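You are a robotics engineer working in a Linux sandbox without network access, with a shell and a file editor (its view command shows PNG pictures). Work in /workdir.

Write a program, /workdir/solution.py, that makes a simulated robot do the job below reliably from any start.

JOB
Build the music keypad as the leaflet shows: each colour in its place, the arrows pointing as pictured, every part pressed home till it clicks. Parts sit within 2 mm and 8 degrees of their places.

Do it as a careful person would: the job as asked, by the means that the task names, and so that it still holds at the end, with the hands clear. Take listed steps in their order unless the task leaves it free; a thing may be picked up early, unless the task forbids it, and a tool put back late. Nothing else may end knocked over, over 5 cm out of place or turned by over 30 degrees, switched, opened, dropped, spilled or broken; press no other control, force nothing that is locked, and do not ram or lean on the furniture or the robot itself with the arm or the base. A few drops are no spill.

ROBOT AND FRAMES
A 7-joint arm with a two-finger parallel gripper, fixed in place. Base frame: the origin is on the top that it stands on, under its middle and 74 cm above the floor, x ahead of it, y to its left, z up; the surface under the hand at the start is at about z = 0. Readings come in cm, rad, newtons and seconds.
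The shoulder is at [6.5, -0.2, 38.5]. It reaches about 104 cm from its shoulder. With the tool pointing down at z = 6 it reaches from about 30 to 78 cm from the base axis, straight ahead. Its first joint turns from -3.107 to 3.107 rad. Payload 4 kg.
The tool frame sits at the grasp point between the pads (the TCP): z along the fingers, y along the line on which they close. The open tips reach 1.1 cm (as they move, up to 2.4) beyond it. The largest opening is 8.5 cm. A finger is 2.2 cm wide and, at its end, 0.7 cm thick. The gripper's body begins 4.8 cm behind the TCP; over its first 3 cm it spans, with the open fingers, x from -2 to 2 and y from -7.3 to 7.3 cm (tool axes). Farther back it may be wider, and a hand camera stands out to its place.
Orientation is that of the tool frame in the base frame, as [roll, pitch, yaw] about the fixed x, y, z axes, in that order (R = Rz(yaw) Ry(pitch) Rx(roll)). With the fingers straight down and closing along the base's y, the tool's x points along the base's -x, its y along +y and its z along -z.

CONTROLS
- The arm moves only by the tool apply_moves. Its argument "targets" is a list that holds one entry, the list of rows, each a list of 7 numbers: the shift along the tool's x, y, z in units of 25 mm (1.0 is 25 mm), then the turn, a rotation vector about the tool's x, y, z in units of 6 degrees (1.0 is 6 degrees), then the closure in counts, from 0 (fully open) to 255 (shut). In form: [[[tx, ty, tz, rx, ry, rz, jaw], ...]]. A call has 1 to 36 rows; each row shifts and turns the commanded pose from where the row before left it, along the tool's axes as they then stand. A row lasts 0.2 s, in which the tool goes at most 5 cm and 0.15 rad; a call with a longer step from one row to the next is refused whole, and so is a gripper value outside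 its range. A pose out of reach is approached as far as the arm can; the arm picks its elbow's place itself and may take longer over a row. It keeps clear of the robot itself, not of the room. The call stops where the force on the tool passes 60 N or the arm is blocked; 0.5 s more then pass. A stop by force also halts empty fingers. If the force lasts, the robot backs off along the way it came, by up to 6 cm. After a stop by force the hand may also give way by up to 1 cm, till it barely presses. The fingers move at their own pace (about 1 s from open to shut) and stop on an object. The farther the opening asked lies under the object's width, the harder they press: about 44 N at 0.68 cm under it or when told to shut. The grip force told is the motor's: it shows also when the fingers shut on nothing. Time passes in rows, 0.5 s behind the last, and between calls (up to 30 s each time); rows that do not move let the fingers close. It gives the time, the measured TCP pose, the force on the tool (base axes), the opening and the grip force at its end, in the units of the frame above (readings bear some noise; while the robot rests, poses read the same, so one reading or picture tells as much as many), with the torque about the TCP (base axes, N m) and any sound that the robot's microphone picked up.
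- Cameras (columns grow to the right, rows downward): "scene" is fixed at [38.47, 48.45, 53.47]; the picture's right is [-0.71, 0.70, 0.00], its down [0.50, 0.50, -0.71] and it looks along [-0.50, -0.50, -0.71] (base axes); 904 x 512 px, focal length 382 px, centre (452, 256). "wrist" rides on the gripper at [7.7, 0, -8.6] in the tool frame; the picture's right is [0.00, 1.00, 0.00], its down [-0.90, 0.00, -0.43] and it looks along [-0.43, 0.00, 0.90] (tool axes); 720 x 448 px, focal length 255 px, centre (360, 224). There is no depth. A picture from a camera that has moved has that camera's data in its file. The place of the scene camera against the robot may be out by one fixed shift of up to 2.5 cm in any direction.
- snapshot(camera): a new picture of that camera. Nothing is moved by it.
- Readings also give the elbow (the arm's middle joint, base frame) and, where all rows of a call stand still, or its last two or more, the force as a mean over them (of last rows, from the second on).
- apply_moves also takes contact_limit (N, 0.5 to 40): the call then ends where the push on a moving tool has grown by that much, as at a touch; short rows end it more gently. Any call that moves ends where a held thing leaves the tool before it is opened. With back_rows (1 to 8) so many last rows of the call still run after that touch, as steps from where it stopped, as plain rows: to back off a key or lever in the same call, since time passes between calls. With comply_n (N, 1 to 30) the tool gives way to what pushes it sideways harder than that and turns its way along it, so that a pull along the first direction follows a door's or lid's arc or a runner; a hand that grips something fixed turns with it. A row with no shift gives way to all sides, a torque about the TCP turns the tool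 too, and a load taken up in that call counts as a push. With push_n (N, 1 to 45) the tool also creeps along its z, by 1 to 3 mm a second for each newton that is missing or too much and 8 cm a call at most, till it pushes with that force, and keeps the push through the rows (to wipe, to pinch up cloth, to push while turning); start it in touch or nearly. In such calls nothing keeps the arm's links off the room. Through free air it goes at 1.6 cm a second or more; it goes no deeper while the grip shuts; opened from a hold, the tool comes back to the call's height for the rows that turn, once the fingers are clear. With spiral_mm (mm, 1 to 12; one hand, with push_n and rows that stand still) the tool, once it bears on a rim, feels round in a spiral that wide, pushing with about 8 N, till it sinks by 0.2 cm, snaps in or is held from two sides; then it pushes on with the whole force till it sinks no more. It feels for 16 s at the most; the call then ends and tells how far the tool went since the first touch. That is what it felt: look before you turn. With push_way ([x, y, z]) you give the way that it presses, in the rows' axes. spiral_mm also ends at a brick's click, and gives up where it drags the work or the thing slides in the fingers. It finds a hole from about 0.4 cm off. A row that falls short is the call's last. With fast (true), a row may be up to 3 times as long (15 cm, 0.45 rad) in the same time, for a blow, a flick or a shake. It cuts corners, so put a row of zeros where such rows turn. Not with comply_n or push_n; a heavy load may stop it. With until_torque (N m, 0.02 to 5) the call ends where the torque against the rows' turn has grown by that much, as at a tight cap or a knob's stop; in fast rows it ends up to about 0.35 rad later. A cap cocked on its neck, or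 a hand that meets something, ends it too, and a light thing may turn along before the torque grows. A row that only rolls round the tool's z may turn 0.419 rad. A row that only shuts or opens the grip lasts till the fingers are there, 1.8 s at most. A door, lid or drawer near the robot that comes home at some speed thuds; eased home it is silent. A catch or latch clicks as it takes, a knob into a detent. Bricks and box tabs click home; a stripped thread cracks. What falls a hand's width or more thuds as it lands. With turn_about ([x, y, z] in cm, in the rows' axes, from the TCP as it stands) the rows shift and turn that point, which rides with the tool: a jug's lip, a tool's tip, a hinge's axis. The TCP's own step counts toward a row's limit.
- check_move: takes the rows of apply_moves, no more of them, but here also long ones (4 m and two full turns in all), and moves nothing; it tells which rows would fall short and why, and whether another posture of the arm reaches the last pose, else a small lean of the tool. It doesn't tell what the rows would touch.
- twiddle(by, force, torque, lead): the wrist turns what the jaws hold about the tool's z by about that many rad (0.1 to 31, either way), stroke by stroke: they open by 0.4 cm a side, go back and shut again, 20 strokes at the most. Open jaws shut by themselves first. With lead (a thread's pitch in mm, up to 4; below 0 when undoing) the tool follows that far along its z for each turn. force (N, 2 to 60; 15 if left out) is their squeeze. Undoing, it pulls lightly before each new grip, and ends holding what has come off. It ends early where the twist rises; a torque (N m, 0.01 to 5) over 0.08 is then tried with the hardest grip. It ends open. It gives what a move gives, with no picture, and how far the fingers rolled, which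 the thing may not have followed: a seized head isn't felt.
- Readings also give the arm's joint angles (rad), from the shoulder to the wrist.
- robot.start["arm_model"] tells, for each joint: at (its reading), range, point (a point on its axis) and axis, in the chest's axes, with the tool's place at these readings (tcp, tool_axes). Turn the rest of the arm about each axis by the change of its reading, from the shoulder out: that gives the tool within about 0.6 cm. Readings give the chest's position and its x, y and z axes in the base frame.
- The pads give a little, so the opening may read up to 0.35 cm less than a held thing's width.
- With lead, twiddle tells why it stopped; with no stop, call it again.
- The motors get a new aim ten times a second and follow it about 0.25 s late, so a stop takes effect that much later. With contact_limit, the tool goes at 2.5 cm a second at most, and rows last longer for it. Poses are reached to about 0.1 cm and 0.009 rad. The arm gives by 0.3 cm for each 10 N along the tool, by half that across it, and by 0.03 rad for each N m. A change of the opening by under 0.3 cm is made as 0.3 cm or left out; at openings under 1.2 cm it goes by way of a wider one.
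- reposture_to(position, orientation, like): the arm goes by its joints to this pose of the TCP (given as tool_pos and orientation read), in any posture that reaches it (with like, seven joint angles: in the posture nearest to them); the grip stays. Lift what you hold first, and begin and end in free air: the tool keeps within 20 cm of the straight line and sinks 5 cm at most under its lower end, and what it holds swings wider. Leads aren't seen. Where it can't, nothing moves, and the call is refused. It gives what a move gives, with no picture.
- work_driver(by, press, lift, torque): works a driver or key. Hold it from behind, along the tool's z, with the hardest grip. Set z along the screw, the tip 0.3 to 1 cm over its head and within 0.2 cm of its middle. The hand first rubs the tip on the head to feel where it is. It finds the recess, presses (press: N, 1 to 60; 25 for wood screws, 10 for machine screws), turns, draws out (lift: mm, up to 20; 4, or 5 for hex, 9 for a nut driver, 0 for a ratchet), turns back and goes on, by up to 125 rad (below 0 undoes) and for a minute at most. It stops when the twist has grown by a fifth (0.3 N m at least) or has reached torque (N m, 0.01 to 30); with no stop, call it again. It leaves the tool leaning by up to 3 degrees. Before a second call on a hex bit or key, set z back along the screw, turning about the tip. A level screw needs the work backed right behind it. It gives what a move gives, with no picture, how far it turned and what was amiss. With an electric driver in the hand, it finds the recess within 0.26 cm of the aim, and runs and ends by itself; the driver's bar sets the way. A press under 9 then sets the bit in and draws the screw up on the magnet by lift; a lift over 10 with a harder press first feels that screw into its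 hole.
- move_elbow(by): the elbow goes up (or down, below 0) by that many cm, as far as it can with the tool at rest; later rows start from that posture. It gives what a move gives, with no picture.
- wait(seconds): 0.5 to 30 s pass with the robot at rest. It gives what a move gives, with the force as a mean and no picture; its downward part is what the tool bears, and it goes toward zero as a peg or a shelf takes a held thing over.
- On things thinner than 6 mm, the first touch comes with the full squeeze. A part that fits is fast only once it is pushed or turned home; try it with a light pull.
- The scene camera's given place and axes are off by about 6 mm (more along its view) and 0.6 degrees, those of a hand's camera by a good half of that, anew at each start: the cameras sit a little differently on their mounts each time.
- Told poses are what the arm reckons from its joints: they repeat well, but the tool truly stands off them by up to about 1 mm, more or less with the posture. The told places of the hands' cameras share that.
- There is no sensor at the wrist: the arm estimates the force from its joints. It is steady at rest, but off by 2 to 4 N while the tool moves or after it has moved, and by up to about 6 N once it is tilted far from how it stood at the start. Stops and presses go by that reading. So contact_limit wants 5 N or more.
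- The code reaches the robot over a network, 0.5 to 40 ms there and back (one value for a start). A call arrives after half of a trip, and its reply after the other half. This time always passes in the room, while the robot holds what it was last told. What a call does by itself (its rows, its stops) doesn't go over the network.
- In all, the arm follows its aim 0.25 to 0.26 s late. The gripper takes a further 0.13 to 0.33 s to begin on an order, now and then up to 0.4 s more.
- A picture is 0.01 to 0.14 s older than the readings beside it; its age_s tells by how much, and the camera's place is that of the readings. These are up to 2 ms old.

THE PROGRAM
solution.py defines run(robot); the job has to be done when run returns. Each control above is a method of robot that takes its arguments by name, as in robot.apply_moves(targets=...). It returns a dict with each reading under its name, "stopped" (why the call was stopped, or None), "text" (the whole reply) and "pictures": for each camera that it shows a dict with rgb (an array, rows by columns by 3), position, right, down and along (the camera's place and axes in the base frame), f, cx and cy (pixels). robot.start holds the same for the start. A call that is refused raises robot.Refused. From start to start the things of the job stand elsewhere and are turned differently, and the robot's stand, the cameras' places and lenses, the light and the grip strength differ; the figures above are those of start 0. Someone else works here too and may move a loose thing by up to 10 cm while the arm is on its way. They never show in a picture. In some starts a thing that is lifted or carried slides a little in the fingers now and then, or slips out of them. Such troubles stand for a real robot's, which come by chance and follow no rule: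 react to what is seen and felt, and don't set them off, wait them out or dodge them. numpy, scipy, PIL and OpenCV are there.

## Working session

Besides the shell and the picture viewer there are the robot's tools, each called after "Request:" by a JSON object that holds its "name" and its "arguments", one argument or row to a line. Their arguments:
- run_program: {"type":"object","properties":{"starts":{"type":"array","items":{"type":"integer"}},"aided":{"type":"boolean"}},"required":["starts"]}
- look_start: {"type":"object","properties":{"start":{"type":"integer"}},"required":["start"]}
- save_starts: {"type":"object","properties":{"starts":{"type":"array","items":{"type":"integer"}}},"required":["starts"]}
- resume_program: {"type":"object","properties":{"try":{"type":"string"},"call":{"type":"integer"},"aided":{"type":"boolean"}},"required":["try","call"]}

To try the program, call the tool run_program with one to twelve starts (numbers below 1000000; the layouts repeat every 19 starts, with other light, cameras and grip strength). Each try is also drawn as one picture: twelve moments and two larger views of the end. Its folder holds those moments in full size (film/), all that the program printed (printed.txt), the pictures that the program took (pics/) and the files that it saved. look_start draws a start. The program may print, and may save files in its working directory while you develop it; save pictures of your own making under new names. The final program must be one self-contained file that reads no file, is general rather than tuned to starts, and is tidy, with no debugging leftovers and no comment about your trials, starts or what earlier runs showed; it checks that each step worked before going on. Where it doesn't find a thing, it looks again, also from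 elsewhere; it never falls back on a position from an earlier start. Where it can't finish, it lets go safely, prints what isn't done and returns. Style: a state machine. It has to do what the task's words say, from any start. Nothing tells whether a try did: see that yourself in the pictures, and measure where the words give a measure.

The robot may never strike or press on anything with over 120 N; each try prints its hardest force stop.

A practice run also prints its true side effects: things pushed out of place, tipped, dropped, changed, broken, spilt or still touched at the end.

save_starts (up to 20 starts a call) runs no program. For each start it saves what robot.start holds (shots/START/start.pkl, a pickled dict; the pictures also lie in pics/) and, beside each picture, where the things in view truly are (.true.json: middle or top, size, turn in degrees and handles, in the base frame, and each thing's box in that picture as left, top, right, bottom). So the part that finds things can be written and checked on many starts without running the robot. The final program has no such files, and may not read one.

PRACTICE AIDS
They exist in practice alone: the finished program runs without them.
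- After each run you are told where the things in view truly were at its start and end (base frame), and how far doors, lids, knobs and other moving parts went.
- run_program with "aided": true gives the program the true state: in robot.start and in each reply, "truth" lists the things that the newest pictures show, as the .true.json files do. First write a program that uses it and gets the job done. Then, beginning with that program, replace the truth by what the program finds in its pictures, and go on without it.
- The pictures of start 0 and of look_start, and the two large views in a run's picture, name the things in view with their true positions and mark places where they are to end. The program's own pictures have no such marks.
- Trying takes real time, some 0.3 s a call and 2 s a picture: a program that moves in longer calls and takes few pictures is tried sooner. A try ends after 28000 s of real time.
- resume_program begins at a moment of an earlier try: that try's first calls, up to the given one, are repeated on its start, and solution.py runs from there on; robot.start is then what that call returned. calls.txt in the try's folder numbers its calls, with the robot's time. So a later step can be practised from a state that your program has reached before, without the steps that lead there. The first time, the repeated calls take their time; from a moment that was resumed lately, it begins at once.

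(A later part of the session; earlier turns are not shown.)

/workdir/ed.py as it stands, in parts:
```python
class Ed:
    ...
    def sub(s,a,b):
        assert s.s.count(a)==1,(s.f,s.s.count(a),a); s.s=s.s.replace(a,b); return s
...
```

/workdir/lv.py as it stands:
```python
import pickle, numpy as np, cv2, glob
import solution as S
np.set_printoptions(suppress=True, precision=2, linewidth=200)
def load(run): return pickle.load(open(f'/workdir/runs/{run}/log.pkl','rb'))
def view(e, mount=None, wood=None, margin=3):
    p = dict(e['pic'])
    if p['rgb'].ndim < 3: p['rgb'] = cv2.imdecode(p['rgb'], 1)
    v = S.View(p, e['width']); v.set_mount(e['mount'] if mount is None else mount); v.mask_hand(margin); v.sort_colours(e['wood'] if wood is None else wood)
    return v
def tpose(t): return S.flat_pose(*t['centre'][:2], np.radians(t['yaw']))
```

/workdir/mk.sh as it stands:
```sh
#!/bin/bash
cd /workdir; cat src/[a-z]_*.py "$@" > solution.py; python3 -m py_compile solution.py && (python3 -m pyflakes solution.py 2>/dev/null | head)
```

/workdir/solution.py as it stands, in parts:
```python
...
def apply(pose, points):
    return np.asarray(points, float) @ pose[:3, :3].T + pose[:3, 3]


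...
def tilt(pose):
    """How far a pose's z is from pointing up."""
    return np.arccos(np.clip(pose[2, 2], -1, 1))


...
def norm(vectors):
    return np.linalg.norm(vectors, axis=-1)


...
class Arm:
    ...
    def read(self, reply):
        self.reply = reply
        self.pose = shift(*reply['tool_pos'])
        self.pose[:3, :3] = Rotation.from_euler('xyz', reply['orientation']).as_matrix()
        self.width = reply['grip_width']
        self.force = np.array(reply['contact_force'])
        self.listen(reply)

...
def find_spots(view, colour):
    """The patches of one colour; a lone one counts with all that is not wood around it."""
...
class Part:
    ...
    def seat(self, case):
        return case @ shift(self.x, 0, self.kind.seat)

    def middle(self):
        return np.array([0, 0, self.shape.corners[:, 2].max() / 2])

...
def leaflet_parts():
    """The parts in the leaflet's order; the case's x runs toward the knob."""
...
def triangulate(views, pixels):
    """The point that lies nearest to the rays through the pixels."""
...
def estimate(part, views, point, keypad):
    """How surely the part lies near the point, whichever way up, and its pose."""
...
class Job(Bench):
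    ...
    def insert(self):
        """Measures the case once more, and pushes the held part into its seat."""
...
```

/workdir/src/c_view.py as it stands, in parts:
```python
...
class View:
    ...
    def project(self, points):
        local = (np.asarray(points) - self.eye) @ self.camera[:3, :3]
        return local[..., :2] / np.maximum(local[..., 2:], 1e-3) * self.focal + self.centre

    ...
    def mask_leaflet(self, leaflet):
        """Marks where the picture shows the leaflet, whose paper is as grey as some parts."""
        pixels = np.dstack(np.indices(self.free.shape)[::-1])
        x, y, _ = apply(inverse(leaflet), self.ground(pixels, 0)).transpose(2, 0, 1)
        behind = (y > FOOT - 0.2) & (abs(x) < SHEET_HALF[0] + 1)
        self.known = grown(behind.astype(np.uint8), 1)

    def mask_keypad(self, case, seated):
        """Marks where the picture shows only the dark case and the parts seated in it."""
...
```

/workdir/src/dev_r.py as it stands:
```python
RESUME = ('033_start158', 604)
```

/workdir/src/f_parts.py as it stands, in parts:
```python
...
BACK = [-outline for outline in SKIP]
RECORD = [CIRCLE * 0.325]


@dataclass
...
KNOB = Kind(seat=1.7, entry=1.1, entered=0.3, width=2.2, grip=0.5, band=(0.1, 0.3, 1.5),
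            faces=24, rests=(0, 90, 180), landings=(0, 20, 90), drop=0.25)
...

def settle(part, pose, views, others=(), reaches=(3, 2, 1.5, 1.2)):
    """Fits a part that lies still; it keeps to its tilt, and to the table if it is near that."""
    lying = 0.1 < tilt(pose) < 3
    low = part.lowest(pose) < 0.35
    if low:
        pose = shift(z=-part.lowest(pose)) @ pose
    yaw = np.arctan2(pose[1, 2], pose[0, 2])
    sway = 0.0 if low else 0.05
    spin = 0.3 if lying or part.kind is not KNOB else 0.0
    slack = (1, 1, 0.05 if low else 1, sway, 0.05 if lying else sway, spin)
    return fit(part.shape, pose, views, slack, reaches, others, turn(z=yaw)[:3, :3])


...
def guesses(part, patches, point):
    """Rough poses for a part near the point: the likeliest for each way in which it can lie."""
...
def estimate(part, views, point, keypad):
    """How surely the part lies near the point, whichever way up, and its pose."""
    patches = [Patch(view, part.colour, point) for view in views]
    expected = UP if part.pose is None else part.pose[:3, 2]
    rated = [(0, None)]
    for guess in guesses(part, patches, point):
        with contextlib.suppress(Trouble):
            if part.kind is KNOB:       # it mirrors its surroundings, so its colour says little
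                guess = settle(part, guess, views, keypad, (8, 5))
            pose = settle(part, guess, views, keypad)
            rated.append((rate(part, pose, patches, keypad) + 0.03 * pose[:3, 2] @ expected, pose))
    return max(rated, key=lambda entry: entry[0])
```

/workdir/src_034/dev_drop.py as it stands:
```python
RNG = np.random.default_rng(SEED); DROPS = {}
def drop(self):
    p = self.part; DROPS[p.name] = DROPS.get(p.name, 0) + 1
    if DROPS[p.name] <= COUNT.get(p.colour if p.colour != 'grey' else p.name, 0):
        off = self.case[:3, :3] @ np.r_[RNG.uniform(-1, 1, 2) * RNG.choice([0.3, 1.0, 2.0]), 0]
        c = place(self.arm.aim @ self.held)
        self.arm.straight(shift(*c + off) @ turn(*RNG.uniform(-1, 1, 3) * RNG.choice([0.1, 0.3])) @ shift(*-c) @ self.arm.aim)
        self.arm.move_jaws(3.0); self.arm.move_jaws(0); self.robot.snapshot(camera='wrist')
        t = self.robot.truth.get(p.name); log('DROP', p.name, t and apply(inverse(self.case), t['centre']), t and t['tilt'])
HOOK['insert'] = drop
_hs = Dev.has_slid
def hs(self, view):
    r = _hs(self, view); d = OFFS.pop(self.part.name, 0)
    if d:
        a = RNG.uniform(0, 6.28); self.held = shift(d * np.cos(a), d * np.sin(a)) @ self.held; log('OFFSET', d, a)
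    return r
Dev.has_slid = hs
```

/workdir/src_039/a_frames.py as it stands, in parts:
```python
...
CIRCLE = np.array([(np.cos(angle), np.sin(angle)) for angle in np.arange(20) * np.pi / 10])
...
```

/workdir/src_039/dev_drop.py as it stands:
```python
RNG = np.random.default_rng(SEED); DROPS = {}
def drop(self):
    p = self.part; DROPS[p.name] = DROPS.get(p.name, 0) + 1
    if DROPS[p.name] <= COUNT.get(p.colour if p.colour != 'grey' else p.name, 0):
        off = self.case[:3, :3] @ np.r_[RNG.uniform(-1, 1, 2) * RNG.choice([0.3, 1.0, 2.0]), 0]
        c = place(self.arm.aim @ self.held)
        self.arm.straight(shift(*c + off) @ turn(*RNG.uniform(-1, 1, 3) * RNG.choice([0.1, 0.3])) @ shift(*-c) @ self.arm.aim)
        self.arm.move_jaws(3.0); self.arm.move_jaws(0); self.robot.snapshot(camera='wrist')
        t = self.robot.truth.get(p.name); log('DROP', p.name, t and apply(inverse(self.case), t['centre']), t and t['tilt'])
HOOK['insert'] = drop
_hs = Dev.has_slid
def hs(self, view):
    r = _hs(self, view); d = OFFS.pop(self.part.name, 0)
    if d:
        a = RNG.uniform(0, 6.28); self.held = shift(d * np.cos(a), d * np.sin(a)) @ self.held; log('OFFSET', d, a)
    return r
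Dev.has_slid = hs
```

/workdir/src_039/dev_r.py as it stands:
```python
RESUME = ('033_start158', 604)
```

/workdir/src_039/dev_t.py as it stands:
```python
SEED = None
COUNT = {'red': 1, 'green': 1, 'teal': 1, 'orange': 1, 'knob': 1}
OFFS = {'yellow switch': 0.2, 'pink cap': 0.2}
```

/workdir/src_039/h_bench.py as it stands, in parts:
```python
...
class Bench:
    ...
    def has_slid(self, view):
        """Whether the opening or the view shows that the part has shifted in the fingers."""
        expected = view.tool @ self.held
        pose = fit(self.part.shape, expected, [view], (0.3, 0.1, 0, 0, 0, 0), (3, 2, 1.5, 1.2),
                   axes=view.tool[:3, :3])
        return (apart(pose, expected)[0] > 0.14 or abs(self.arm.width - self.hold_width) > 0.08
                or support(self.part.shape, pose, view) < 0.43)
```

```bash
cd /workdir && cp src_039/c_view.py src/c_view.py && ./mk.sh && cat > k5.py <<'EOF'
from lv import *
from solution import *
import sys, importlib.util
cat=''.join(open(f).read() for f in sorted(glob.glob('src_039/[a-z]_*.py'))); open('/tmp/old_sol.py','w').write(cat)
sys.path.insert(0,'/tmp'); import old_sol as O
for d in sorted(glob.glob('runs/03[1-8]*/log.pkl')):
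    run=d.split('/')[1]; L=load(run); seen=set()
    for j in range(2,len(L)):
        if L[j]['state']=='grasp' and L[j-1]['state']=='seek' and L[j-2]['state']=='seek' and L[j]['part'] in ('knob','white cap'):
            es=L[j-2:j]; e=es[0]; t=es[-1]['truth'].get(e['part'])
            if not t or t['centre'][2]>1.7 or (e['part'],t['tilt']) in seen: continue
            seen.add((e['part'],t['tilt']))
            case=e['case']; point=np.array(t['centre'],float); out=[]
            for M in (O,S):
                parts=M.leaflet_parts(); knob=parts[-1]; cap=parts[5]
                seated=[(p.shape,p.seat(case)) for p in parts if p.name in e['home']]
                if M is O:
                    views=[];pix=[]
                    for x in es:
                        v=view(x); v.mask_leaflet(e['leaflet']); v.mask_keypad(case,seated)
                        sp=[s for s in find_spots(v,'grey') if norm((s.point-point)[:2])<3]
                        if sp: views.append(v); pix.append(v.project(max(sp,key=lambda s:s.score-0.15*norm(s.point-point)).point))
                    if len(views)<2: break
                    p0=triangulate(views,pix)
                    out.append('cap %.2f'%M.estimate(cap,views,p0,[(M.CASE,case),*seated])[0])
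                sure,pose=M.estimate(knob,views,p0,[(M.CASE,case),*seated])
                out.append('knob %.2f %s %d'%(sure,apply(pose,knob.middle())-point,np.degrees(tilt(pose))))
            print(run,e['n'],e['part'],t['tilt'],*out,sep=' | ',flush=True)
EOF
timeout 560 python3 k5.py > o1.txt; sort -t'|' -k3,3 -s o1.txt
```

```text
031_start143 | 299 | knob | 0 | cap 0.64 | knob 0.86 [ 0.07  0.03 -0.02] 0 | knob 0.86 [ 0.07  0.03 -0.02] 0
031_start145 | 262 | knob | 0 | cap 0.61 | knob 0.90 [ 0.02  0.03 -0.01] 0 | knob 0.90 [ 0.02  0.03 -0.01] 0
031_start148 | 271 | knob | 0 | cap 0.60 | knob 0.91 [-0.08  0.04 -0.01] 0 | knob 0.91 [-0.08  0.04 -0.01] 0
031_start149 | 299 | knob | 0 | cap 0.64 | knob 0.92 [-0.02  0.1  -0.02] 0 | knob 0.92 [-0.02  0.1  -0.02] 0
031_start151 | 270 | knob | 0 | cap 0.60 | knob 0.92 [-0.02  0.   -0.01] 0 | knob 0.92 [-0.03  0.   -0.01] 0
032_start140 | 293 | knob | 0 | cap 0.65 | knob 0.85 [-0.06  0.07 -0.02] 0 | knob 0.85 [-0.06  0.07 -0.02] 0
032_start141 | 286 | knob | 0 | cap 0.62 | knob 0.85 [ 0.2  -0.07 -0.02] 0 | knob 0.85 [ 0.2  -0.07 -0.02] 0
032_start142 | 308 | knob | 0 | cap 0.60 | knob 0.86 [-0.01  0.02 -0.01] 0 | knob 0.86 [-0.01  0.02 -0.01] 0
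032_start144 | 315 | knob | 0 | cap 0.64 | knob 0.94 [ 0.01  0.01 -0.02] 0 | knob 0.94 [ 0.01  0.01 -0.02] 0
032_start146 | 329 | knob | 0 | cap 0.64 | knob 0.92 [ 0.05 -0.03  0.  ] 0 | knob 0.92 [ 0.05 -0.03 -0.  ] 0
032_start147 | 290 | knob | 0 | cap 0.60 | knob 0.92 [ 0.05 -0.08 -0.  ] 0 | knob 0.92 [ 0.05 -0.08 -0.  ] 0
032_start150 | 252 | knob | 0 | cap 0.59 | knob 0.90 [-0.04  0.07 -0.02] 0 | knob 0.90 [-0.03  0.07 -0.02] 0
032_start152 | 251 | knob | 0 | cap 0.62 | knob 0.91 [ 0.03  0.02 -0.01] 0 | knob 0.91 [ 0.03  0.02 -0.01] 0
032_start153 | 247 | knob | 0 | cap 0.60 | knob 0.93 [-0.01  0.07 -0.01] 0 | knob 0.93 [-0.01  0.08 -0.01] 0
032_start154 | 305 | knob | 0 | cap 0.58 | knob 0.83 [0.06 0.02 0.  ] 0 | knob 0.83 [0.06 0.02 0.  ] 0
032_start154 | 322 | knob | 86 | cap 0.53 | knob 0.68 [-0.09  0.04 -0.05] 88 | knob 0.69 [-0.09  0.04 -0.03] 86
032_start155 | 349 | knob | 0 | cap 0.60 | knob 0.91 [-0.01  0.   -0.02] 0 | knob 0.91 [-0.01  0.   -0.02] 0
032_start156 | 247 | knob | 0 | cap 0.64 | knob 0.90 [ 0.02 -0.03 -0.01] 0 | knob 0.90 [ 0.02 -0.03 -0.01] 0
033_start157 | 498 | knob | 0 | cap 0.61 | knob 0.96 [ 0.    0.04 -0.  ] 0 | knob 0.96 [ 0.    0.04 -0.  ] 0
033_start158 | 591 | knob | 0 | cap 0.63 | knob 0.91 [ 0.1  -0.01  0.  ] 0 | knob 0.91 [ 0.1  -0.01  0.  ] 0
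033_start159 | 533 | knob | 0 | cap 0.61 | knob 0.91 [-0.03  0.03 -0.  ] 0 | knob 0.91 [-0.03  0.03 -0.  ] 0
033_start159 | 554 | knob | 87 | cap 0.54 | knob 0.77 [-0.08 -0.1  -0.02] 88 | knob 0.77 [-0.08 -0.1   0.  ] 87
033_start159 | 613 | knob | 88 | cap 0.55 | knob 0.57 [ 0.05 -0.05 -0.01] 89 | knob 0.57 [ 0.04 -0.05 -0.01] 88
033_start160 | 668 | knob | 0 | cap 0.65 | knob 0.94 [ 0.08  0.06 -0.01] 0 | knob 0.95 [ 0.08  0.06 -0.02] 0
033_start160 | 715 | knob | 126 | cap 0.56 | knob 0.64 [-0.54  1.05 -0.5 ] 180 | knob 0.64 [-0.54  1.05 -0.5 ] 180
033_start160 | 737 | knob | 86 | cap 0.57 | knob 0.31 [-0.03 -0.07 -0.03] 90 | knob 0.54 [-0.05 -0.11 -0.01] 87
036_start158 | 617 | knob | 86 | cap 0.65 | knob 0.74 [ 0.03 -0.02 -0.02] 88 | knob 0.73 [ 0.32 -0.   -0.3 ] 0
036_start158 | 638 | knob | 0 | cap 0.60 | knob 0.85 [-0.    0.03 -0.02] 0 | knob 0.85 [-0.    0.03 -0.02] 0
037_start150 | 419 | knob | 0 | cap 0.61 | knob 0.93 [-0.02  0.09  0.01] 0 | knob 0.93 [-0.02  0.09  0.01] 0
037_start153 | 245 | knob | 0 | cap 0.63 | knob 0.93 [-0.03  0.06 -0.01] 0 | knob 0.93 [-0.03  0.06 -0.01] 0
037_start155 | 534 | knob | 0 | cap 0.63 | knob 0.93 [-0.02 -0.03 -0.01] 0 | knob 0.93 [-0.02 -0.03 -0.01] 0
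037_start158 | 436 | knob | 0 | cap 0.62 | knob 0.93 [0.09 0.01 0.  ] 0 | knob 0.93 [0.09 0.01 0.  ] 0
037_start160 | 500 | knob | 0 | cap 0.65 | knob 0.94 [ 0.13  0.04 -0.02] 0 | knob 0.94 [ 0.13  0.04 -0.02] 0
037_start161 | 614 | knob | 0 | cap 0.58 | knob 0.86 [ 0.    0.07 -0.01] 0 | knob 0.86 [ 0.    0.07 -0.01] 0
037_start162 | 498 | knob | 0 | cap 0.61 | knob 0.91 [ 0.07  0.   -0.  ] 0 | knob 0.91 [ 0.07  0.   -0.  ] 0
038_start158 | 551 | knob | 0 | cap 0.63 | knob 0.90 [ 0.08 -0.02 -0.01] 0 | knob 0.90 [ 0.08 -0.02 -0.01] 0
038_start158 | 572 | knob | 180 | cap 0.51 | knob 0.72 [0.04 0.01 0.02] 180 | knob 0.72 [0.04 0.01 0.02] 180
038_start158 | 595 | knob | 86 | cap 0.52 | knob 0.79 [ 0.02 -0.08 -0.03] 88 | knob 0.79 [ 0.01 -0.07 -0.02] 87
038_start161 | 1127 | knob | 0 | cap 0.60 | knob 0.88 [0.07 0.03 0.  ] 0 | knob 0.88 [0.07 0.03 0.  ] 0
038_start161 | 1168 | knob | 88 | cap 0.54 | knob 0.70 [ 0.06 -0.07  0.02] 91 | knob 0.74 [ 0.09 -0.01  0.02] 89
038_start161 | 1188 | knob | 86 | cap 0.56 | knob 0.75 [-0.03  0.04 -0.02] 87 | knob 0.74 [-0.03  0.04 -0.02] 88
038_start162 | 454 | knob | 0 | cap 0.62 | knob 0.87 [ 0.09  0.02 -0.01] 0 | knob 0.87 [ 0.09  0.02 -0.01] 0
038_start162 | 515 | knob | 86 | cap 0.48 | knob 0.72 [ 0.05 -0.02 -0.02] 89 | knob 0.71 [ 0.06 -0.02 -0.01] 88
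038_start163 | 410 | knob | 0 | cap 0.61 | knob 0.86 [-0.08  0.02 -0.01] 0 | knob 0.86 [-0.08  0.02 -0.01] 0
038_start163 | 431 | knob | 86 | cap 0.46 | knob 0.76 [-0.07  0.07 -0.  ] 89 | knob 0.76 [-0.07  0.07  0.  ] 88
038_start164 | 808 | knob | 0 | cap 0.61 | knob 0.92 [ 0.1   0.04 -0.02] 0 | knob 0.92 [ 0.1   0.04 -0.02] 0
038_start164 | 825 | knob | 86 | cap 0.62 | knob 0.90 [ 0.14  0.08 -0.02] 88 | knob 0.90 [ 0.13  0.07 -0.  ] 85
038_start169 | 532 | knob | 0 | cap 0.61 | knob 0.89 [ 0.06 -0.01 -0.02] 0 | knob 0.89 [ 0.06 -0.01 -0.02] 0
038_start174 | 566 | knob | 0 | cap 0.61 | knob 0.85 [-0.03 -0.04  0.01] 0 | knob 0.85 [-0.03 -0.04  0.01] 0
038_start174 | 587 | knob | 86 | cap 0.60 | knob 0.81 [-0.01 -0.03  0.  ] 88 | knob 0.81 [ 0.01 -0.04  0.04] 84
038_start177 | 552 | knob | 0 | cap 0.57 | knob 0.91 [0.06 0.05 0.  ] 0 | knob 0.91 [0.06 0.05 0.  ] 0
038_start177 | 573 | knob | 86 | cap 0.53 | knob 0.74 [-0.08  0.06 -0.  ] 88 | knob 0.73 [-0.05  0.04  0.02] 86
038_start177 | 594 | knob | 87 | cap 0.48 | knob 0.64 [ 0.08 -0.03 -0.  ] 89 | knob 0.64 [ 0.1  -0.03  0.01] 88
038_start181 | 737 | knob | 0 | cap 0.63 | knob 0.87 [ 0.05  0.04 -0.  ] 0 | knob 0.87 [ 0.05  0.04 -0.  ] 0
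038_start181 | 758 | knob | 180 | cap 0.56 | knob 0.87 [ 0.04 -0.03  0.02] 180 | knob 0.87 [ 0.04 -0.03  0.02] 180
038_start181 | 780 | knob | 86 | cap 0.59 | knob 0.80 [-0.04  0.02 -0.03] 88 | knob 0.79 [-0.01  0.02  0.  ] 85
031_start143 | 216 | white cap | 0 | cap 1.08 | knob 0.49 [0.15 0.11 0.6 ] 90 | knob 0.43 [ 0.04 -0.35  0.62] 90
031_start145 | 198 | white cap | 0 | cap 0.98 | knob 0.46 [0.07 0.06 0.59] 89 | knob 0.36 [0.12 0.02 0.65] 85
031_start148 | 206 | white cap | 0 | cap 1.08 | knob 0.57 [ 0.17 -0.1   0.59] 88 | knob 0.60 [ 0.18 -0.06  0.63] 86
031_start149 | 217 | white cap | 0 | cap 1.05 | knob 0.52 [0.1  0.12 0.6 ] 90 | knob 0.32 [0.22 0.33 0.63] 87
031_start151 | 205 | white cap | 0 | cap 1.10 | knob 0.54 [ 0.16 -0.09  0.6 ] 90 | knob 0.54 [ 0.15 -0.09  0.61] 90
032_start140 | 203 | white cap | 0 | cap 1.09 | knob 0.56 [ 0.06 -0.11  0.59] 89 | knob 0.50 [-0.04 -0.16  0.6 ] 89
032_start141 | 197 | white cap | 0 | cap 1.04 | knob 0.42 [ 0.27 -0.32  0.59] 88 | knob 0.41 [ 0.3  -0.02  0.6 ] 89
032_start142 | 245 | white cap | 0 | cap 1.05 | knob 0.48 [-0.1   0.08  0.59] 90 | knob 0.34 [0.12 0.31 0.61] 91
032_start144 | 253 | white cap | 0 | cap 1.12 | knob 0.63 [ 0.07 -0.11  0.59] 87 | knob 0.62 [ 0.07 -0.12  0.61] 87
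032_start146 | 188 | white cap | 0 | cap 1.04 | knob 0.56 [ 0.24 -0.14  0.6 ] 90 | knob 0.48 [ 0.33 -0.28  0.6 ] 89
032_start146 | 244 | white cap | 103 | cap 0.82 | knob 0.51 [ 0.39 -0.13  0.3 ] 90 | knob 0.49 [ 0.35 -0.06  0.35] 93
032_start147 | 183 | white cap | 0 | cap 1.05 | knob 0.56 [-0.11 -0.    0.59] 89 | knob 0.54 [-0.23 -0.32  0.6 ] 89
032_start150 | 189 | white cap | 0 | cap 1.04 | knob 0.56 [-0.04 -0.12  0.6 ] 91 | knob 0.57 [-0.23 -0.08  0.63] 92
032_start152 | 185 | white cap | 0 | cap 1.07 | knob 0.51 [-0.01  0.16  0.6 ] 89 | knob 0.39 [-0.25  0.22  0.67] 94
032_start153 | 182 | white cap | 0 | cap 1.08 | knob 0.48 [-0.16  0.06  0.6 ] 89 | knob 0.40 [0.05 0.28 0.66] 95
032_start154 | 222 | white cap | 0 | cap 1.02 | knob 0.55 [ 0.13 -0.12  0.59] 91 | knob 0.58 [ 0.   -0.2   0.59] 88
032_start155 | 249 | white cap | 0 | cap 1.09 | knob 0.50 [ 0.05 -0.07  0.6 ] 88 | knob 0.40 [-0.1  -0.06  0.61] 90
032_start156 | 184 | white cap | 0 | cap 1.06 | knob 0.57 [-0.03 -0.12  0.6 ] 90 | knob 0.50 [-0.2  -0.01  0.62] 91
033_start157 | 379 | white cap | 0 | cap 1.06 | knob 0.59 [0.16 0.   0.59] 89 | knob 0.43 [-0.12 -0.38  0.63] 92
033_start158 | 402 | white cap | 0 | cap 1.06 | knob 0.52 [0.11 0.04 0.6 ] 88 | knob 0.40 [ 0.31 -0.1   0.64] 93
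033_start159 | 406 | white cap | 0 | cap 1.04 | knob 0.58 [ 0.17 -0.13  0.6 ] 90 | knob 0.53 [0.13 0.03 0.62] 91
033_start160 | 489 | white cap | 0 | cap 1.07 | knob 0.52 [-0.06 -0.16  0.59] 90 | knob 0.39 [-0.37 -0.29  0.63] 86
037_start150 | 254 | white cap | 0 | cap 1.05 | knob 0.51 [-0.07  0.09  0.59] 89 | knob 0.40 [0.08 0.22 0.63] 91
037_start153 | 181 | white cap | 0 | cap 1.08 | knob 0.46 [-0.11  0.03  0.59] 89 | knob 0.48 [0.01 0.25 0.66] 94
037_start155 | 362 | white cap | 0 | cap 1.00 | knob 0.50 [-0.09  0.08  0.6 ] 89 | knob 0.33 [-0.31 -0.32  0.64] 92
037_start158 | 319 | white cap | 0 | cap 1.05 | knob 0.50 [0.09 0.12 0.59] 87 | knob 0.45 [0.33 0.32 0.62] 87
037_start160 | 326 | white cap | 0 | cap 1.06 | knob 0.54 [ 0.05 -0.06  0.59] 88 | knob 0.37 [0.2  0.28 0.6 ] 89
037_start161 | 387 | white cap | 0 | cap 1.01 | knob 0.56 [-0.01  0.13  0.6 ] 90 | knob 0.49 [-0.29  0.23  0.62] 92
037_start161 | 435 | white cap | 103 | cap 0.79 | knob 0.39 [0.1  0.48 0.31] 90 | knob 0.36 [0.02 0.28 0.34] 93
037_start162 | 320 | white cap | 0 | cap 1.04 | knob 0.56 [ 0.14 -0.08  0.6 ] 87 | knob 0.58 [0.2  0.18 0.61] 91
038_start158 | 420 | white cap | 0 | cap 1.08 | knob 0.57 [-0.05 -0.04  0.6 ] 90 | knob 0.51 [-0.25 -0.19  0.64] 92
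038_start161 | 822 | white cap | 0 | cap 0.98 | knob 0.56 [0.17 0.04 0.6 ] 90 | knob 0.48 [ 0.06 -0.33  0.62] 90
038_start162 | 355 | white cap | 0 | cap 1.06 | knob 0.56 [0.14 0.18 0.59] 89 | knob 0.58 [0.19 0.16 0.61] 90
038_start163 | 303 | white cap | 0 | cap 1.07 | knob 0.49 [-0.16  0.13  0.59] 90 | knob 0.42 [0.02 0.31 0.65] 93
038_start164 | 703 | white cap | 0 | cap 1.02 | knob 0.53 [ 0.22 -0.06  0.59] 88 | knob 0.38 [ 0.51 -0.14  0.66] 94
038_start169 | 401 | white cap | 0 | cap 1.03 | knob 0.52 [0.18 0.04 0.6 ] 91 | knob 0.40 [0.16 0.45 0.61] 88
038_start174 | 490 | white cap | 0 | cap 0.98 | knob 0.49 [0.19 0.25 0.6 ] 91 | knob 0.49 [0.21 0.25 0.62] 90
038_start177 | 406 | white cap | 0 | cap 1.05 | knob 0.57 [-0.1   0.1   0.59] 90 | knob 0.54 [-0.08 -0.02  0.62] 91
038_start181 | 594 | white cap | 0 | cap 1.03 | knob 0.55 [ 0.04 -0.02  0.6 ] 90 | knob 0.48 [ 0.   -0.36  0.63] 91
```

```bash
cd /workdir && cp src_039/f_parts.py src/f_parts.py && cat > e_.py <<'EOF'
from ed import Ed
with Ed('f_parts.py') as e:
    e.sub("""def settle(part, pose, views, others=(), reaches=(3, 2, 1.5, 1.2)):""","""def settle(part, pose, views, others=(), reaches=FINE):""")
    e.sub("""    rated = [(0, None)]
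    for guess in guesses(part, patches, point):
        with contextlib.suppress(Trouble):
            pose = settle(part, guess, views, keypad)
""","""    # The knob mirrors its surroundings, so its colour tells its place only roughly.
    searches = [FINE, (8, 5, *FINE)] if part.kind is KNOB else [FINE]
    rated = [(0, None)]
    for guess, reaches in itertools.product(guesses(part, patches, point), searches):
        with contextlib.suppress(Trouble):
            pose = settle(part, guess, views, keypad, reaches)
""")
    e.sub("""RECORD = [CIRCLE * 0.325]
""","""RECORD = [CIRCLE * 0.325]
FINE = (3, 2, 1.5, 1.2)     # how many pixels away edges are sought, in the rounds of a fit
""")
with Ed('h_bench.py') as e:
    e.sub("""(0.3, 0.1, 0, 0, 0, 0), (3, 2, 1.5, 1.2),
""","""(0.3, 0.1, 0, 0, 0, 0), FINE,
""")
EOF
python3 e_.py; ./mk.sh; python3 k4.py knob; ./mk.sh src/dev_run.py src/dev_t.py src/dev_drop.py
```

```text
026_start4 431 knob 4 tri [-0.01 -0.06  0.72] sure 0.89 (array([-0.01,  0.01, -0.06]), 1) 0
029_start72 288 knob 3 tri [-0.09 -0.11  0.57] sure 0.85 (array([ 0.1 , -0.03, -0.02]), 1) 0
032_start150 275 knob 4 tri [-0.04  0.04  0.56] sure 0.83 (array([-0.  ,  0.03,  0.01]), 1) 0
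033_start157 518 knob 3 tri [ 0.22 -0.23  0.64] sure 0.88 (array([ 0.05, -0.04,  0.03]), 0) 0
033_start160 691 knob 4 tri [-0.04 -0.5   0.38] sure 0.53 (array([-0.03, -0.33, -0.15]), 93) 54
038_start161 1144 knob 4 tri [-0.18  0.14  0.94] sure 0.71 (array([0.02, 0.1 , 0.01]), 88) 86
038_start162 471 knob 4 tri [-0.35 -0.29  0.13] sure 0.77 (array([-0.  , -0.03,  0.03]), 87) 86
038_start164 887 knob 4 tri [0.12 0.03 0.48] sure 0.67 (array([ 0.04, -0.06, -0.05]), 89) 86
038_start169 549 knob 4 tri [0.08 0.07 0.66] sure 0.83 (array([ 0.06, -0.02,  0.03]), 91) 90
```

```bash
cd /workdir && grep -n "DROP knob" -A12 runs/038_start169/log.txt | head -30; echo "RESUME = ('038_start162', 467)" > src/dev_r.py; ./mk.sh src/dev_run.py src/dev_r.py
```

```text
314:DROP knob [ 3.59 -1.21  2.79] 90
315-  TROUBLE the knob slipped out [0.64] ([55.3, 49.9, 2.8], 90)
316-recover #545 knob t 898.1
317-seek #545 knob t 898.1
318-  measure [54.82 50.85  0.9 ] 0.83 4 90.72
319-  sure 0.83 [54.57 49.95  2.84] tilt 90.72 [ 0.06 -0.02  0.03] ([55.3, 49.9, 2.8], 90)
320-choose #555 knob t 914.7
321-  pick [ 0.79 70.35  4.59 -2.1   0.    0.  ] to [ 0.53 46.42  2.87 -0.02 -0.    0.  ] ROUGH 3.55
322-grasp #555 knob t 914.7
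323-     #562 [55.33, 50.14, 7.32] [1.6, -1.3, -6.0] 2.15 
324-  w 2.15 held [0.15 0.73 1.88] sure 0.74
325-set_down #562 knob t 934.5
326-     #564 [45.96, 23.52, 4.69] [-6.3, -3.4, 10.8] 2.15 
```

Request:
{"name": "resume_program", "arguments": {
  "try": "038_start162",
  "call": 467,
  "aided": true
}}

```text
start 162: the program ran to its end; ended at 839 s after 70 calls; force stops 0; side effects: none; picture: runs/039_start162/film.png
truly, at the start (base frame, cm): keypad case middle [44.7, 32.0, 1.4], turned -168.0 degrees; blue key switch middle [32.9, 21.3, 0.9], turned 151.0 degrees; teal key cap middle [41.9, 1.2, 0.5], turned 28.0 degrees; red key switch middle [37.1, 7.2, 0.9], turned 87.0 degrees; white key cap middle [47.1, 7.8, 0.5], turned -11.0 degrees; yellow key switch middle [57.9, 18.7, 0.9], turned 174.0 degrees; pink key cap middle [54.4, 28.0, 0.5], turned 39.0 degrees; green key switch middle [40.0, 16.6, 0.9], turned -166.0 degrees; orange key cap middle [24.6, 32.6, 0.5], turned 27.0 degrees; volume knob middle [63.6, 17.5, 0.8], turned -113.0 degrees; keypad leaflet middle [42.2, 50.0, 13.3], turned -8.0 degrees; switch holder middle [22.1, 22.3, 0.4], turned -4.0 degrees
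truly, at the end (base frame, cm): keypad case middle [44.8, 32.0, 1.4], turned -168.0 degrees; teal key cap middle [48.8, 32.8, 2.9], turned -168.0 degrees; white key cap middle [47.0, 32.4, 2.9], turned -169.0 degrees; pink key cap middle [45.1, 32.0, 2.9], turned 12.0 degrees; orange key cap middle [43.2, 31.6, 2.9], turned -170.0 degrees; volume knob middle [40.5, 31.1, 2.5], turned 161.0 degrees; keypad leaflet middle [42.2, 50.0, 13.3], turned -8.0 degrees; switch holder middle [22.1, 22.3, 0.4], turned -4.0 degrees
The keypad is built.
{'knob set down': 2} calls 537 pics 20 t 838.9 cpu 22 maxf 17 MB 326
```

```bash
cd /workdir && cat runs/039_start162/log.txt; echo "RESUME = ('038_start169', 545)" > src/dev_r.py; ./mk.sh src/dev_run.py src/dev_r.py
```

```text
seek #467 knob t 711.8
  measure [40.14 33.52  0.9 ] 0.78 4 88.5
  sure 0.78 [40.69 31.46  2.79] tilt 88.5 [ 0.01 -0.04  0.01] ([40.6, 32.3, 2.8], 86)
choose #477 knob t 735.8
  pick [ 0.76 47.47  4.54  1.33 -0.   -0.  ] to [ 0.45 48.37  2.85  0.01 -0.   -0.  ] ROUGH 3.96
grasp #477 knob t 735.8
  w 2.48 held [-1.45 -0.31  1.76] sure 0.83
leave_case #483 knob t 745.7
carry #484 knob t 745.7
set_down #485 knob t 749.2
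     #487 [49.51, 21.14, 2.84] [-0.8, -1.9, 1.8] 2.48 touch
seek #490 knob t 756.1
  measure [48.87 20.81  1.1 ] 0.79 4 89.75
  sure 0.79 [48.06 20.76  1.06] tilt 89.75 [-0.04 -0.01 -0.03] ([48.9, 20.8, 1.1], 86)
choose #498 knob t 771.3
  pick [ 0.33 66.27  2.82 -0.29  0.19  0.63] to [ 0.46 29.46  2.53 -0.   -0.   -0.56] MOVE 3.5
grasp #498 knob t 771.3
  w 2.15 held [-0.27  0.    2.42] sure 0.7
carry #504 knob t 785.0
set_down #505 knob t 789.7
     #507 [47.08, 20.32, 2.69] [-1.1, -1.4, -0.5] 2.15 touch
seek #510 knob t 796.5
  measure [48.27 20.91  1.24] 0.86 4 0.0
  sure 0.86 [47.89 20.84 -0.04] tilt 0.0 [ 0.09  0.04 -0.04] ([47.8, 20.8, 0.8], 0)
choose #518 knob t 813.1
  pick [ 0.46 46.34  2.86 -0.07 -0.    0.  ] to [ 0.74 46.1   4.65 -0.53 -0.    0.  ] FIT 3.5
grasp #518 knob t 813.1
  w 2.15 held [0.44 0.   2.88] sure 0.77
carry #524 knob t 824.5
insert #525 knob t 826.0
  inhand False [0.03 0.01 0.  ] 0.86 w 2.15 2.15 true [ 0.05  0.01 -0.04] 0
     #528 [40.14, 31.03, 4.67] [-1.7, -1.6, 1.2] 2.15 touch
     #529 [40.14, 31.03, 4.66] [-2.8, -2.7, 6.8] 2.15 
     #530 [40.11, 31.0, 4.53] [-5.1, -4.2, 15.5] 2.15  heard: snap
   case [0.89 0.78] goal [40.14 30.99  4.6 ] -> verify
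verify #533 knob t 835.0
  share knob True [0.84 1.  ] [-0.01 -0.01  0.02] case [0.92 0.81] [44.88 32.01 -0.  ]
inspect #535 None t 836.1
  share teal cap True [0.84 1.   0.95] [-0.01 -0.01  0.02] case [0.88 0.9 ] [44.88 31.98  0.  ]
  share white cap True [0.78 1.   0.95] [ 0.01 -0.01  0.01] case [0.88 0.9 ] [44.88 31.98  0.  ]
  share pink cap True [0.81 1.   0.97] [-0.   -0.01  0.01] case [0.88 0.9 ] [44.88 31.98  0.  ]
  share orange cap True [0.84 1.   0.93] [ 0.01 -0.01  0.02] case [0.88 0.9 ] [44.88 31.98  0.  ]
  share knob True [0.82 1.  ] [ 0.01 -0.02  0.  ] case [0.88 0.9 ] [44.88 31.98  0.  ]
```

Request:
{"name": "resume_program", "arguments": {
  "try": "038_start169",
  "call": 545,
  "aided": true
}}

```text
start 169: the program ran to its end; ended at 1029 s after 71 calls; force stops 0; side effects: none; picture: runs/040_start169/film.png
truly, at the start (base frame, cm): keypad case middle [56.5, 45.5, 1.4], turned 120.0 degrees; blue key switch middle [30.5, 47.0, 0.9], turned 9.0 degrees; teal key cap middle [41.0, 32.5, 0.5], turned -173.0 degrees; red key switch middle [49.1, 36.4, 0.9], turned 145.0 degrees; white key cap middle [60.4, 14.1, 0.5], turned 166.0 degrees; yellow key switch middle [48.5, 30.7, 0.9], turned -93.0 degrees; pink key cap middle [72.7, 24.4, 0.5], turned -166.0 degrees; green key switch middle [59.1, 20.6, 0.9], turned 37.0 degrees; orange key cap middle [44.7, 42.1, 0.5], turned -37.0 degrees; volume knob middle [58.4, 30.7, 0.8], turned 124.0 degrees; switch holder middle [31.7, 32.0, 0.4], turned 2.0 degrees; keypad leaflet middle [49.2, 64.4, 13.3], turned 4.0 degrees
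truly, at the end (base frame, cm): keypad case middle [56.0, 46.2, 1.4], turned 120.0 degrees; teal key cap middle [58.0, 42.7, 2.9], turned 120.0 degrees; white key cap middle [57.1, 44.3, 2.9], turned 121.0 degrees; pink key cap middle [56.1, 46.0, 2.9], turned -60.0 degrees; orange key cap middle [55.2, 47.6, 2.9], turned 120.0 degrees; volume knob middle [53.8, 50.0, 2.5], turned 5.0 degrees; keypad leaflet middle [49.2, 64.4, 13.3], turned 4.0 degrees; switch holder middle [31.7, 32.0, 0.4], turned 2.0 degrees
The keypad is built.
{'knob set down': 2} calls 616 pics 20 t 1028.8 cpu 23 maxf 14 MB 351
```

```bash
cd /workdir && ./mk.sh src/dev_run.py src/dev_t.py src/dev_drop.py; df -h /workdir | tail -1
```

```text
/dev/vda        252G  8.5G   73G  11% /
```

Request:
{"name": "run_program", "arguments": {
  "starts": [170,174,165,166,167,168,171,172],
  "aided": true
}}

```text
start 170: the program ran to its end; ended at 967 s after 598 calls; force stops 0; side effects: none; picture: runs/041_start170/film.png
truly, at the start (base frame, cm): keypad case middle [32.8, 31.6, 1.4], turned 12.0 degrees; blue key switch middle [17.8, 26.2, 0.9], turned 164.0 degrees; teal key cap middle [18.1, 22.7, 0.5], turned 90.0 degrees; red key switch middle [32.9, 23.4, 0.9], turned -94.0 degrees; white key cap middle [31.3, 10.3, 0.5], turned -161.0 degrees; yellow key switch middle [16.2, 13.1, 0.9], turned 22.0 degrees; pink key cap middle [56.8, 30.1, 0.5], turned -134.0 degrees; green key switch middle [30.2, 5.2, 0.9], turned -17.0 degrees; orange key cap middle [23.2, 31.8, 0.5], turned -52.0 degrees; volume knob middle [31.1, 16.5, 0.8], turned -14.0 degrees; keypad leaflet middle [26.9, 52.6, 13.3], turned -4.0 degrees
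truly, at the end (base frame, cm): keypad case middle [33.5, 31.1, 1.4], turned 13.0 degrees; teal key cap middle [29.5, 30.2, 2.9], turned 12.0 degrees; white key cap middle [31.3, 30.7, 2.9], turned 12.0 degrees; pink key cap middle [33.2, 31.1, 2.9], turned -167.0 degrees; orange key cap middle [35.0, 31.5, 2.9], turned 12.0 degrees; volume knob middle [37.8, 32.1, 2.5], turned -4.0 degrees; keypad leaflet middle [26.9, 52.6, 13.3], turned -4.0 degrees; switch holder middle [8.7, 22.3, 0.4], turned 6.0 degrees
insert: the red switch slipped out
insert: the green switch slipped out
insert: the teal cap slipped out
insert: the orange cap slipped out
insert: the knob slipped out
The keypad is built.
{'red switch set down': 1, 'yellow switch set down': 1, 'green switch set down': 2, 'teal cap set down': 3, 'orange cap set down': 1, 'knob set down': 2} calls 598 pics 152 t 966.6 cpu 121 maxf 30 MB 390

start 174: the program ran to its end; ended at 1462 s after 838 calls; force stops 0; side effects: none; picture: runs/041_start174/film.png
truly, at the start (base frame, cm): keypad case middle [26.6, 29.5, 1.4], turned -117.0 degrees; blue key switch middle [3.0, 24.2, 0.9], turned -142.0 degrees; teal key cap middle [37.1, 5.2, 0.5], turned 96.0 degrees; red key switch middle [30.9, 19.1, 0.9], turned 39.0 degrees; white key cap middle [23.6, 16.9, 0.5], turned 118.0 degrees; yellow key switch middle [29.5, 9.3, 0.9], turned 58.0 degrees; pink key cap middle [58.7, 10.0, 0.5], turned -36.0 degrees; green key switch middle [22.3, 9.0, 0.9], turned 79.0 degrees; orange key cap middle [33.2, -3.8, 0.5], turned 172.0 degrees; volume knob middle [31.1, 14.0, 0.8], turned 57.0 degrees
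truly, at the end (base frame, cm): keypad case middle [26.9, 29.7, 1.4], turned -119.0 degrees; teal key cap middle [28.9, 33.3, 2.9], turned -119.0 degrees; white key cap middle [28.0, 31.6, 2.9], turned -119.0 degrees; pink key cap middle [27.1, 29.9, 2.9], turned -29.0 degrees; orange key cap middle [26.2, 28.3, 2.9], turned -119.0 degrees; volume knob middle [24.8, 25.8, 2.5], turned -142.0 degrees; switch holder middle [12.2, 17.5, 0.4], turned -6.0 degrees; keypad leaflet middle [33.1, 47.7, 13.3], turned -6.0 degrees
insert: the red switch slipped out
grasp: the red switch was not gripped well
carry: the red switch slipped out
carry: the red switch slipped out
press: the yellow switch did not click
press: the yellow switch did not click
insert: the green switch slipped out
carry: the teal cap slipped out
insert: the teal cap slipped out
insert: the orange cap slipped out
insert: the knob slipped out
The keypad is built.
{'blue switch set down': 1, 'red switch set down': 3, 'yellow switch set down': 1, 'green switch set down': 4, 'teal cap set down': 2, 'orange cap set down': 1, 'knob set down': 1} calls 838 pics 232 t 1461.9 cpu 205 maxf 52 MB 491

start 165: the program ran to its end; ended at 1137 s after 687 calls; force stops 0; side effects: none; picture: runs/041_start165/film.png
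truly, at the start (base frame, cm): keypad case middle [39.6, 34.5, 1.4], turned -116.0 degrees; blue key switch middle [46.4, 27.8, 0.9], turned 98.0 degrees; teal key cap middle [47.1, 13.4, 0.5], turned 59.0 degrees; red key switch middle [44.5, 20.2, 0.9], turned 3.0 degrees; white key cap middle [49.8, 30.3, 0.5], turned 38.0 degrees; yellow key switch middle [53.0, 23.8, 0.9], turned -97.0 degrees; pink key cap middle [54.0, 35.9, 0.5], turned -88.0 degrees; green key switch middle [66.6, 34.8, 0.9], turned -15.0 degrees; orange key cap middle [60.4, 50.9, 0.5], turned -118.0 degrees; volume knob middle [50.7, 49.8, 0.8], turned 36.0 degrees; switch holder middle [34.4, 18.0, 0.4], turned 49.0 degrees
truly, at the end (base frame, cm): keypad case middle [39.9, 33.7, 1.4], turned -116.0 degrees; teal key cap middle [41.8, 37.4, 2.9], turned -116.0 degrees; white key cap middle [40.9, 35.6, 2.9], turned -116.0 degrees; pink key cap middle [40.1, 33.9, 2.9], turned -26.0 degrees; orange key cap middle [39.2, 32.2, 2.9], turned -116.0 degrees; volume knob middle [38.0, 29.7, 2.5], turned 97.0 degrees; switch holder middle [34.4, 18.0, 0.4], turned 49.0 degrees; keypad leaflet middle [22.2, 47.8, 13.3], turned 60.0 degrees
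insert: the red switch slipped out
insert: the green switch slipped out
insert: the teal cap slipped out
insert: the orange cap slipped out
insert: the knob slipped out
The keypad is built.
{'red switch set down': 6, 'green switch set down': 2, 'teal cap set down': 2, 'white cap set down': 1, 'orange cap set down': 1, 'knob set down': 1} calls 687 pics 180 t 1137.3 cpu 158 maxf 32 MB 571

start 166: the program ran to its end; ended at 987 s after 602 calls; force stops 0; side effects: none; picture: runs/041_start166/film.png
truly, at the start (base frame, cm): keypad case middle [18.3, -33.5, 1.4], turned -67.0 degrees; blue key switch middle [28.7, -22.6, 0.9], turned 91.0 degrees; teal key cap middle [16.7, -48.7, 0.5], turned 23.0 degrees; red key switch middle [27.4, -31.8, 0.9], turned -96.0 degrees; white key cap middle [6.8, -26.0, 0.5], turned 71.0 degrees; yellow key switch middle [25.4, -40.9, 0.9], turned -23.0 degrees; pink key cap middle [19.4, -52.8, 0.5], turned -7.0 degrees; green key switch middle [-2.0, -40.7, 0.9], turned -5.0 degrees; orange key cap middle [8.2, -38.0, 0.5], turned 78.0 degrees; volume knob middle [10.2, -59.7, 0.8], turned 137.0 degrees; keypad leaflet middle [45.4, -30.0, 13.3], turned -104.0 degrees
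truly, at the end (base frame, cm): keypad case middle [18.4, -32.6, 1.4], turned -68.0 degrees; teal key cap middle [16.9, -28.8, 2.9], turned -68.0 degrees; white key cap middle [17.6, -30.6, 2.9], turned -68.0 degrees; pink key cap middle [18.3, -32.3, 2.9], turned 22.0 degrees; orange key cap middle [19.0, -34.1, 2.9], turned -68.0 degrees; volume knob middle [20.1, -36.7, 2.5], turned 46.0 degrees; switch holder middle [18.7, -15.5, 0.4], turned -91.0 degrees
insert: the red switch slipped out
insert: the green switch slipped out
insert: the teal cap slipped out
insert: the orange cap slipped out
insert: the knob slipped out
The keypad is built.
{'red switch set down': 1, 'green switch set down': 2, 'teal cap set down': 2, 'white cap set down': 1, 'orange cap set down': 2, 'knob set down': 2} calls 602 pics 156 t 987.3 cpu 119 maxf 22 MB 482

start 167: the program ran to its end; ended at 885 s after 554 calls; force stops 0; side effects: none; picture: runs/041_start167/film.png
truly, at the start (base frame, cm): keypad case middle [28.4, -48.0, 1.4], turned -117.0 degrees; blue key switch middle [36.6, -12.9, 0.9], turned -9.0 degrees; teal key cap middle [29.4, -21.8, 0.5], turned 131.0 degrees; red key switch middle [18.6, -25.9, 0.9], turned -46.0 degrees; white key cap middle [31.1, -1.7, 0.5], turned -103.0 degrees; yellow key switch middle [28.6, -28.2, 0.9], turned 171.0 degrees; pink key cap middle [18.6, -21.0, 0.5], turned 7.0 degrees; green key switch middle [19.8, -16.9, 0.9], turned 162.0 degrees; orange key cap middle [17.2, -45.5, 0.5], turned 176.0 degrees; volume knob middle [38.4, -24.5, 0.8], turned 36.0 degrees
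truly, at the end (base frame, cm): keypad case middle [28.4, -48.0, 1.4], turned -117.0 degrees; teal key cap middle [30.2, -44.3, 2.9], turned -117.0 degrees; white key cap middle [29.4, -46.0, 2.9], turned -117.0 degrees; pink key cap middle [28.5, -47.7, 2.9], turned -26.0 degrees; orange key cap middle [27.6, -49.4, 2.9], turned -117.0 degrees; volume knob middle [26.4, -51.9, 2.5], turned -146.0 degrees; keypad leaflet middle [54.9, -23.9, 13.3], turned -93.0 degrees; switch holder middle [24.2, -6.2, 0.4], turned -85.0 degrees
insert: the red switch slipped out
insert: the green switch slipped out
insert: the teal cap slipped out
insert: the orange cap slipped out
insert: the knob slipped out
The keypad is built.
{'red switch set down': 2, 'green switch set down': 2, 'teal cap set down': 1, 'orange cap set down': 1, 'knob set down': 2} calls 554 pics 139 t 884.8 cpu 106 maxf 27 MB 513

start 168: the program ran to its end; ended at 1085 s after 667 calls; force stops 0; side effects: none; picture: runs/041_start168/film.png
truly, at the start (base frame, cm): keypad case middle [34.9, 14.5, 1.4], turned 51.0 degrees; blue key switch middle [2.0, 23.4, 0.9], turned 19.0 degrees; teal key cap middle [48.0, 13.4, 0.5], turned 74.0 degrees; red key switch middle [43.2, 28.4, 0.9], turned 31.0 degrees; white key cap middle [50.4, 25.4, 0.5], turned 139.0 degrees; yellow key switch middle [45.5, 23.6, 0.9], turned -1.0 degrees; pink key cap middle [59.0, 26.5, 0.5], turned 122.0 degrees; green key switch middle [22.2, 34.0, 0.9], turned -51.0 degrees; orange key cap middle [52.6, 19.4, 0.5], turned 39.0 degrees; volume knob middle [30.6, 24.2, 0.8], turned 128.0 degrees
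truly, at the end (base frame, cm): keypad case middle [34.9, 14.6, 1.4], turned 50.0 degrees; teal key cap middle [32.3, 11.5, 2.9], turned 50.0 degrees; white key cap middle [33.5, 12.9, 2.9], turned 50.0 degrees; pink key cap middle [34.7, 14.4, 2.9], turned 140.0 degrees; orange key cap middle [35.9, 15.9, 2.9], turned 50.0 degrees; volume knob middle [37.7, 18.0, 2.5], turned 142.0 degrees; switch holder middle [15.3, 22.7, 0.4], turned 3.0 degrees; keypad leaflet middle [21.4, 52.6, 13.3], turned 9.0 degrees
insert: the red switch slipped out
insert: the green switch slipped out
insert: the teal cap slipped out
insert: the orange cap slipped out
insert: the knob slipped out
The keypad is built.
{'blue switch set down': 1, 'red switch set down': 5, 'green switch set down': 2, 'teal cap set down': 1, 'orange cap set down': 2} calls 667 pics 185 t 1084.6 cpu 145 maxf 26 MB 438

start 171: the program ran to its end; ended at 900 s after 564 calls; force stops 0; side effects: none; picture: runs/041_start171/film.png
truly, at the start (base frame, cm): keypad case middle [36.1, 1.8, 1.4], turned -93.0 degrees; blue key switch middle [8.8, 29.7, 0.9], turned -116.0 degrees; teal key cap middle [43.0, 20.4, 0.5], turned 178.0 degrees; red key switch middle [25.1, 14.5, 0.9], turned -75.0 degrees; white key cap middle [41.3, 12.2, 0.5], turned -37.0 degrees; yellow key switch middle [26.6, 10.6, 0.9], turned 38.0 degrees; pink key cap middle [26.4, 27.6, 0.5], turned -165.0 degrees; green key switch middle [33.7, 22.0, 0.9], turned 27.0 degrees; orange key cap middle [21.1, 25.1, 0.5], turned 149.0 degrees; volume knob middle [12.5, 23.1, 0.8], turned -35.0 degrees; keypad leaflet middle [17.1, 49.2, 13.3], turned -1.0 degrees
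truly, at the end (base frame, cm): keypad case middle [36.4, 1.9, 1.4], turned -95.0 degrees; teal key cap middle [36.8, 6.0, 2.9], turned -94.0 degrees; white key cap middle [36.6, 4.1, 2.9], turned -95.0 degrees; pink key cap middle [36.4, 2.2, 2.9], turned 85.0 degrees; orange key cap middle [36.3, 0.3, 2.9], turned -95.0 degrees; volume knob middle [36.0, -2.5, 2.5], turned 172.0 degrees; switch holder middle [4.3, 18.1, 0.4], turned 5.0 degrees
insert: the red switch slipped out
press: the yellow switch did not click
insert: the green switch slipped out
insert: the teal cap slipped out
insert: the orange cap slipped out
insert: the knob slipped out
The keypad is built.
{'red switch set down': 2, 'yellow switch set down': 1, 'green switch set down': 2, 'teal cap set down': 1, 'orange cap set down': 2} calls 564 pics 141 t 899.7 cpu 114 maxf 53 MB 416

start 172: the program ran to its end; ended at 1173 s after 722 calls; force stops 0; side effects: none; picture: runs/041_start172/film.png
truly, at the start (base frame, cm): keypad case middle [71.8, 16.2, 1.4], turned 154.0 degrees; blue key switch middle [58.1, 33.4, 0.9], turned 76.0 degrees; teal key cap middle [61.5, 1.7, 0.5], turned -19.0 degrees; red key switch middle [54.9, 23.4, 0.9], turned -151.0 degrees; white key cap middle [62.1, 21.5, 0.5], turned -98.0 degrees; yellow key switch middle [59.6, 17.5, 0.9], turned -15.0 degrees; pink key cap middle [46.1, 17.0, 0.5], turned -74.0 degrees; green key switch middle [50.8, 32.6, 0.9], turned -72.0 degrees; orange key cap middle [67.9, 31.0, 0.5], turned -132.0 degrees; volume knob middle [58.0, 12.0, 0.8], turned -11.0 degrees; keypad leaflet middle [37.3, 38.7, 13.3], turned 37.0 degrees; switch holder middle [40.7, 10.1, 0.4], turned 40.0 degrees
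truly, at the end (base frame, cm): keypad case middle [71.5, 15.0, 1.4], turned 152.0 degrees; teal key cap middle [75.1, 13.1, 2.9], turned 153.0 degrees; white key cap middle [73.4, 14.0, 2.9], turned 153.0 degrees; pink key cap middle [71.7, 14.9, 2.9], turned -117.0 degrees; orange key cap middle [70.1, 15.8, 2.9], turned 153.0 degrees; volume knob middle [67.6, 17.1, 2.5], turned -148.0 degrees; switch holder middle [40.7, 10.1, 0.4], turned 40.0 degrees; keypad leaflet middle [37.3, 38.7, 13.3], turned 37.0 degrees
insert: the red switch slipped out
insert: the green switch slipped out
press: the green switch did not click
carry: the teal cap slipped out
carry: the teal cap slipped out
grasp: the teal cap slipped out
insert: the teal cap slipped out
insert: the teal cap slid in the fingers
insert: the orange cap slipped out
insert: the knob slipped out
The keypad is built.
{'red switch set down': 4, 'green switch set down': 2, 'teal cap set down': 1, 'orange cap set down': 2, 'knob set down': 1} calls 722 pics 197 t 1173.1 cpu 142 maxf 57 MB 502
```

```bash
cd /workdir && ./mk.sh && python3 chk.py; wc -l solution.py; grep -n "open(\|pickle\|truth\|import " solution.py; md5sum solution.py
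```

```text
shadow wrap angle
shadow ring outline
shadow add_edge outline
shadow cap_shape outline
shadow fit_case outline
shadow turning_grip angle
shadow leads_on angle
shadow case_in outline
unused {'run'}
never read set()
unknown set()
2113 solution.py
7:import contextlib
8:import functools
9:import itertools
10:from dataclasses import dataclass, replace
12:import cv2
13:import numpy as np
14:from scipy import ndimage
15:from scipy.optimize import least_squares
16:from scipy.spatial.transform import Rotation
c0f8cca6a4b9916559397288024b729b  solution.py
```

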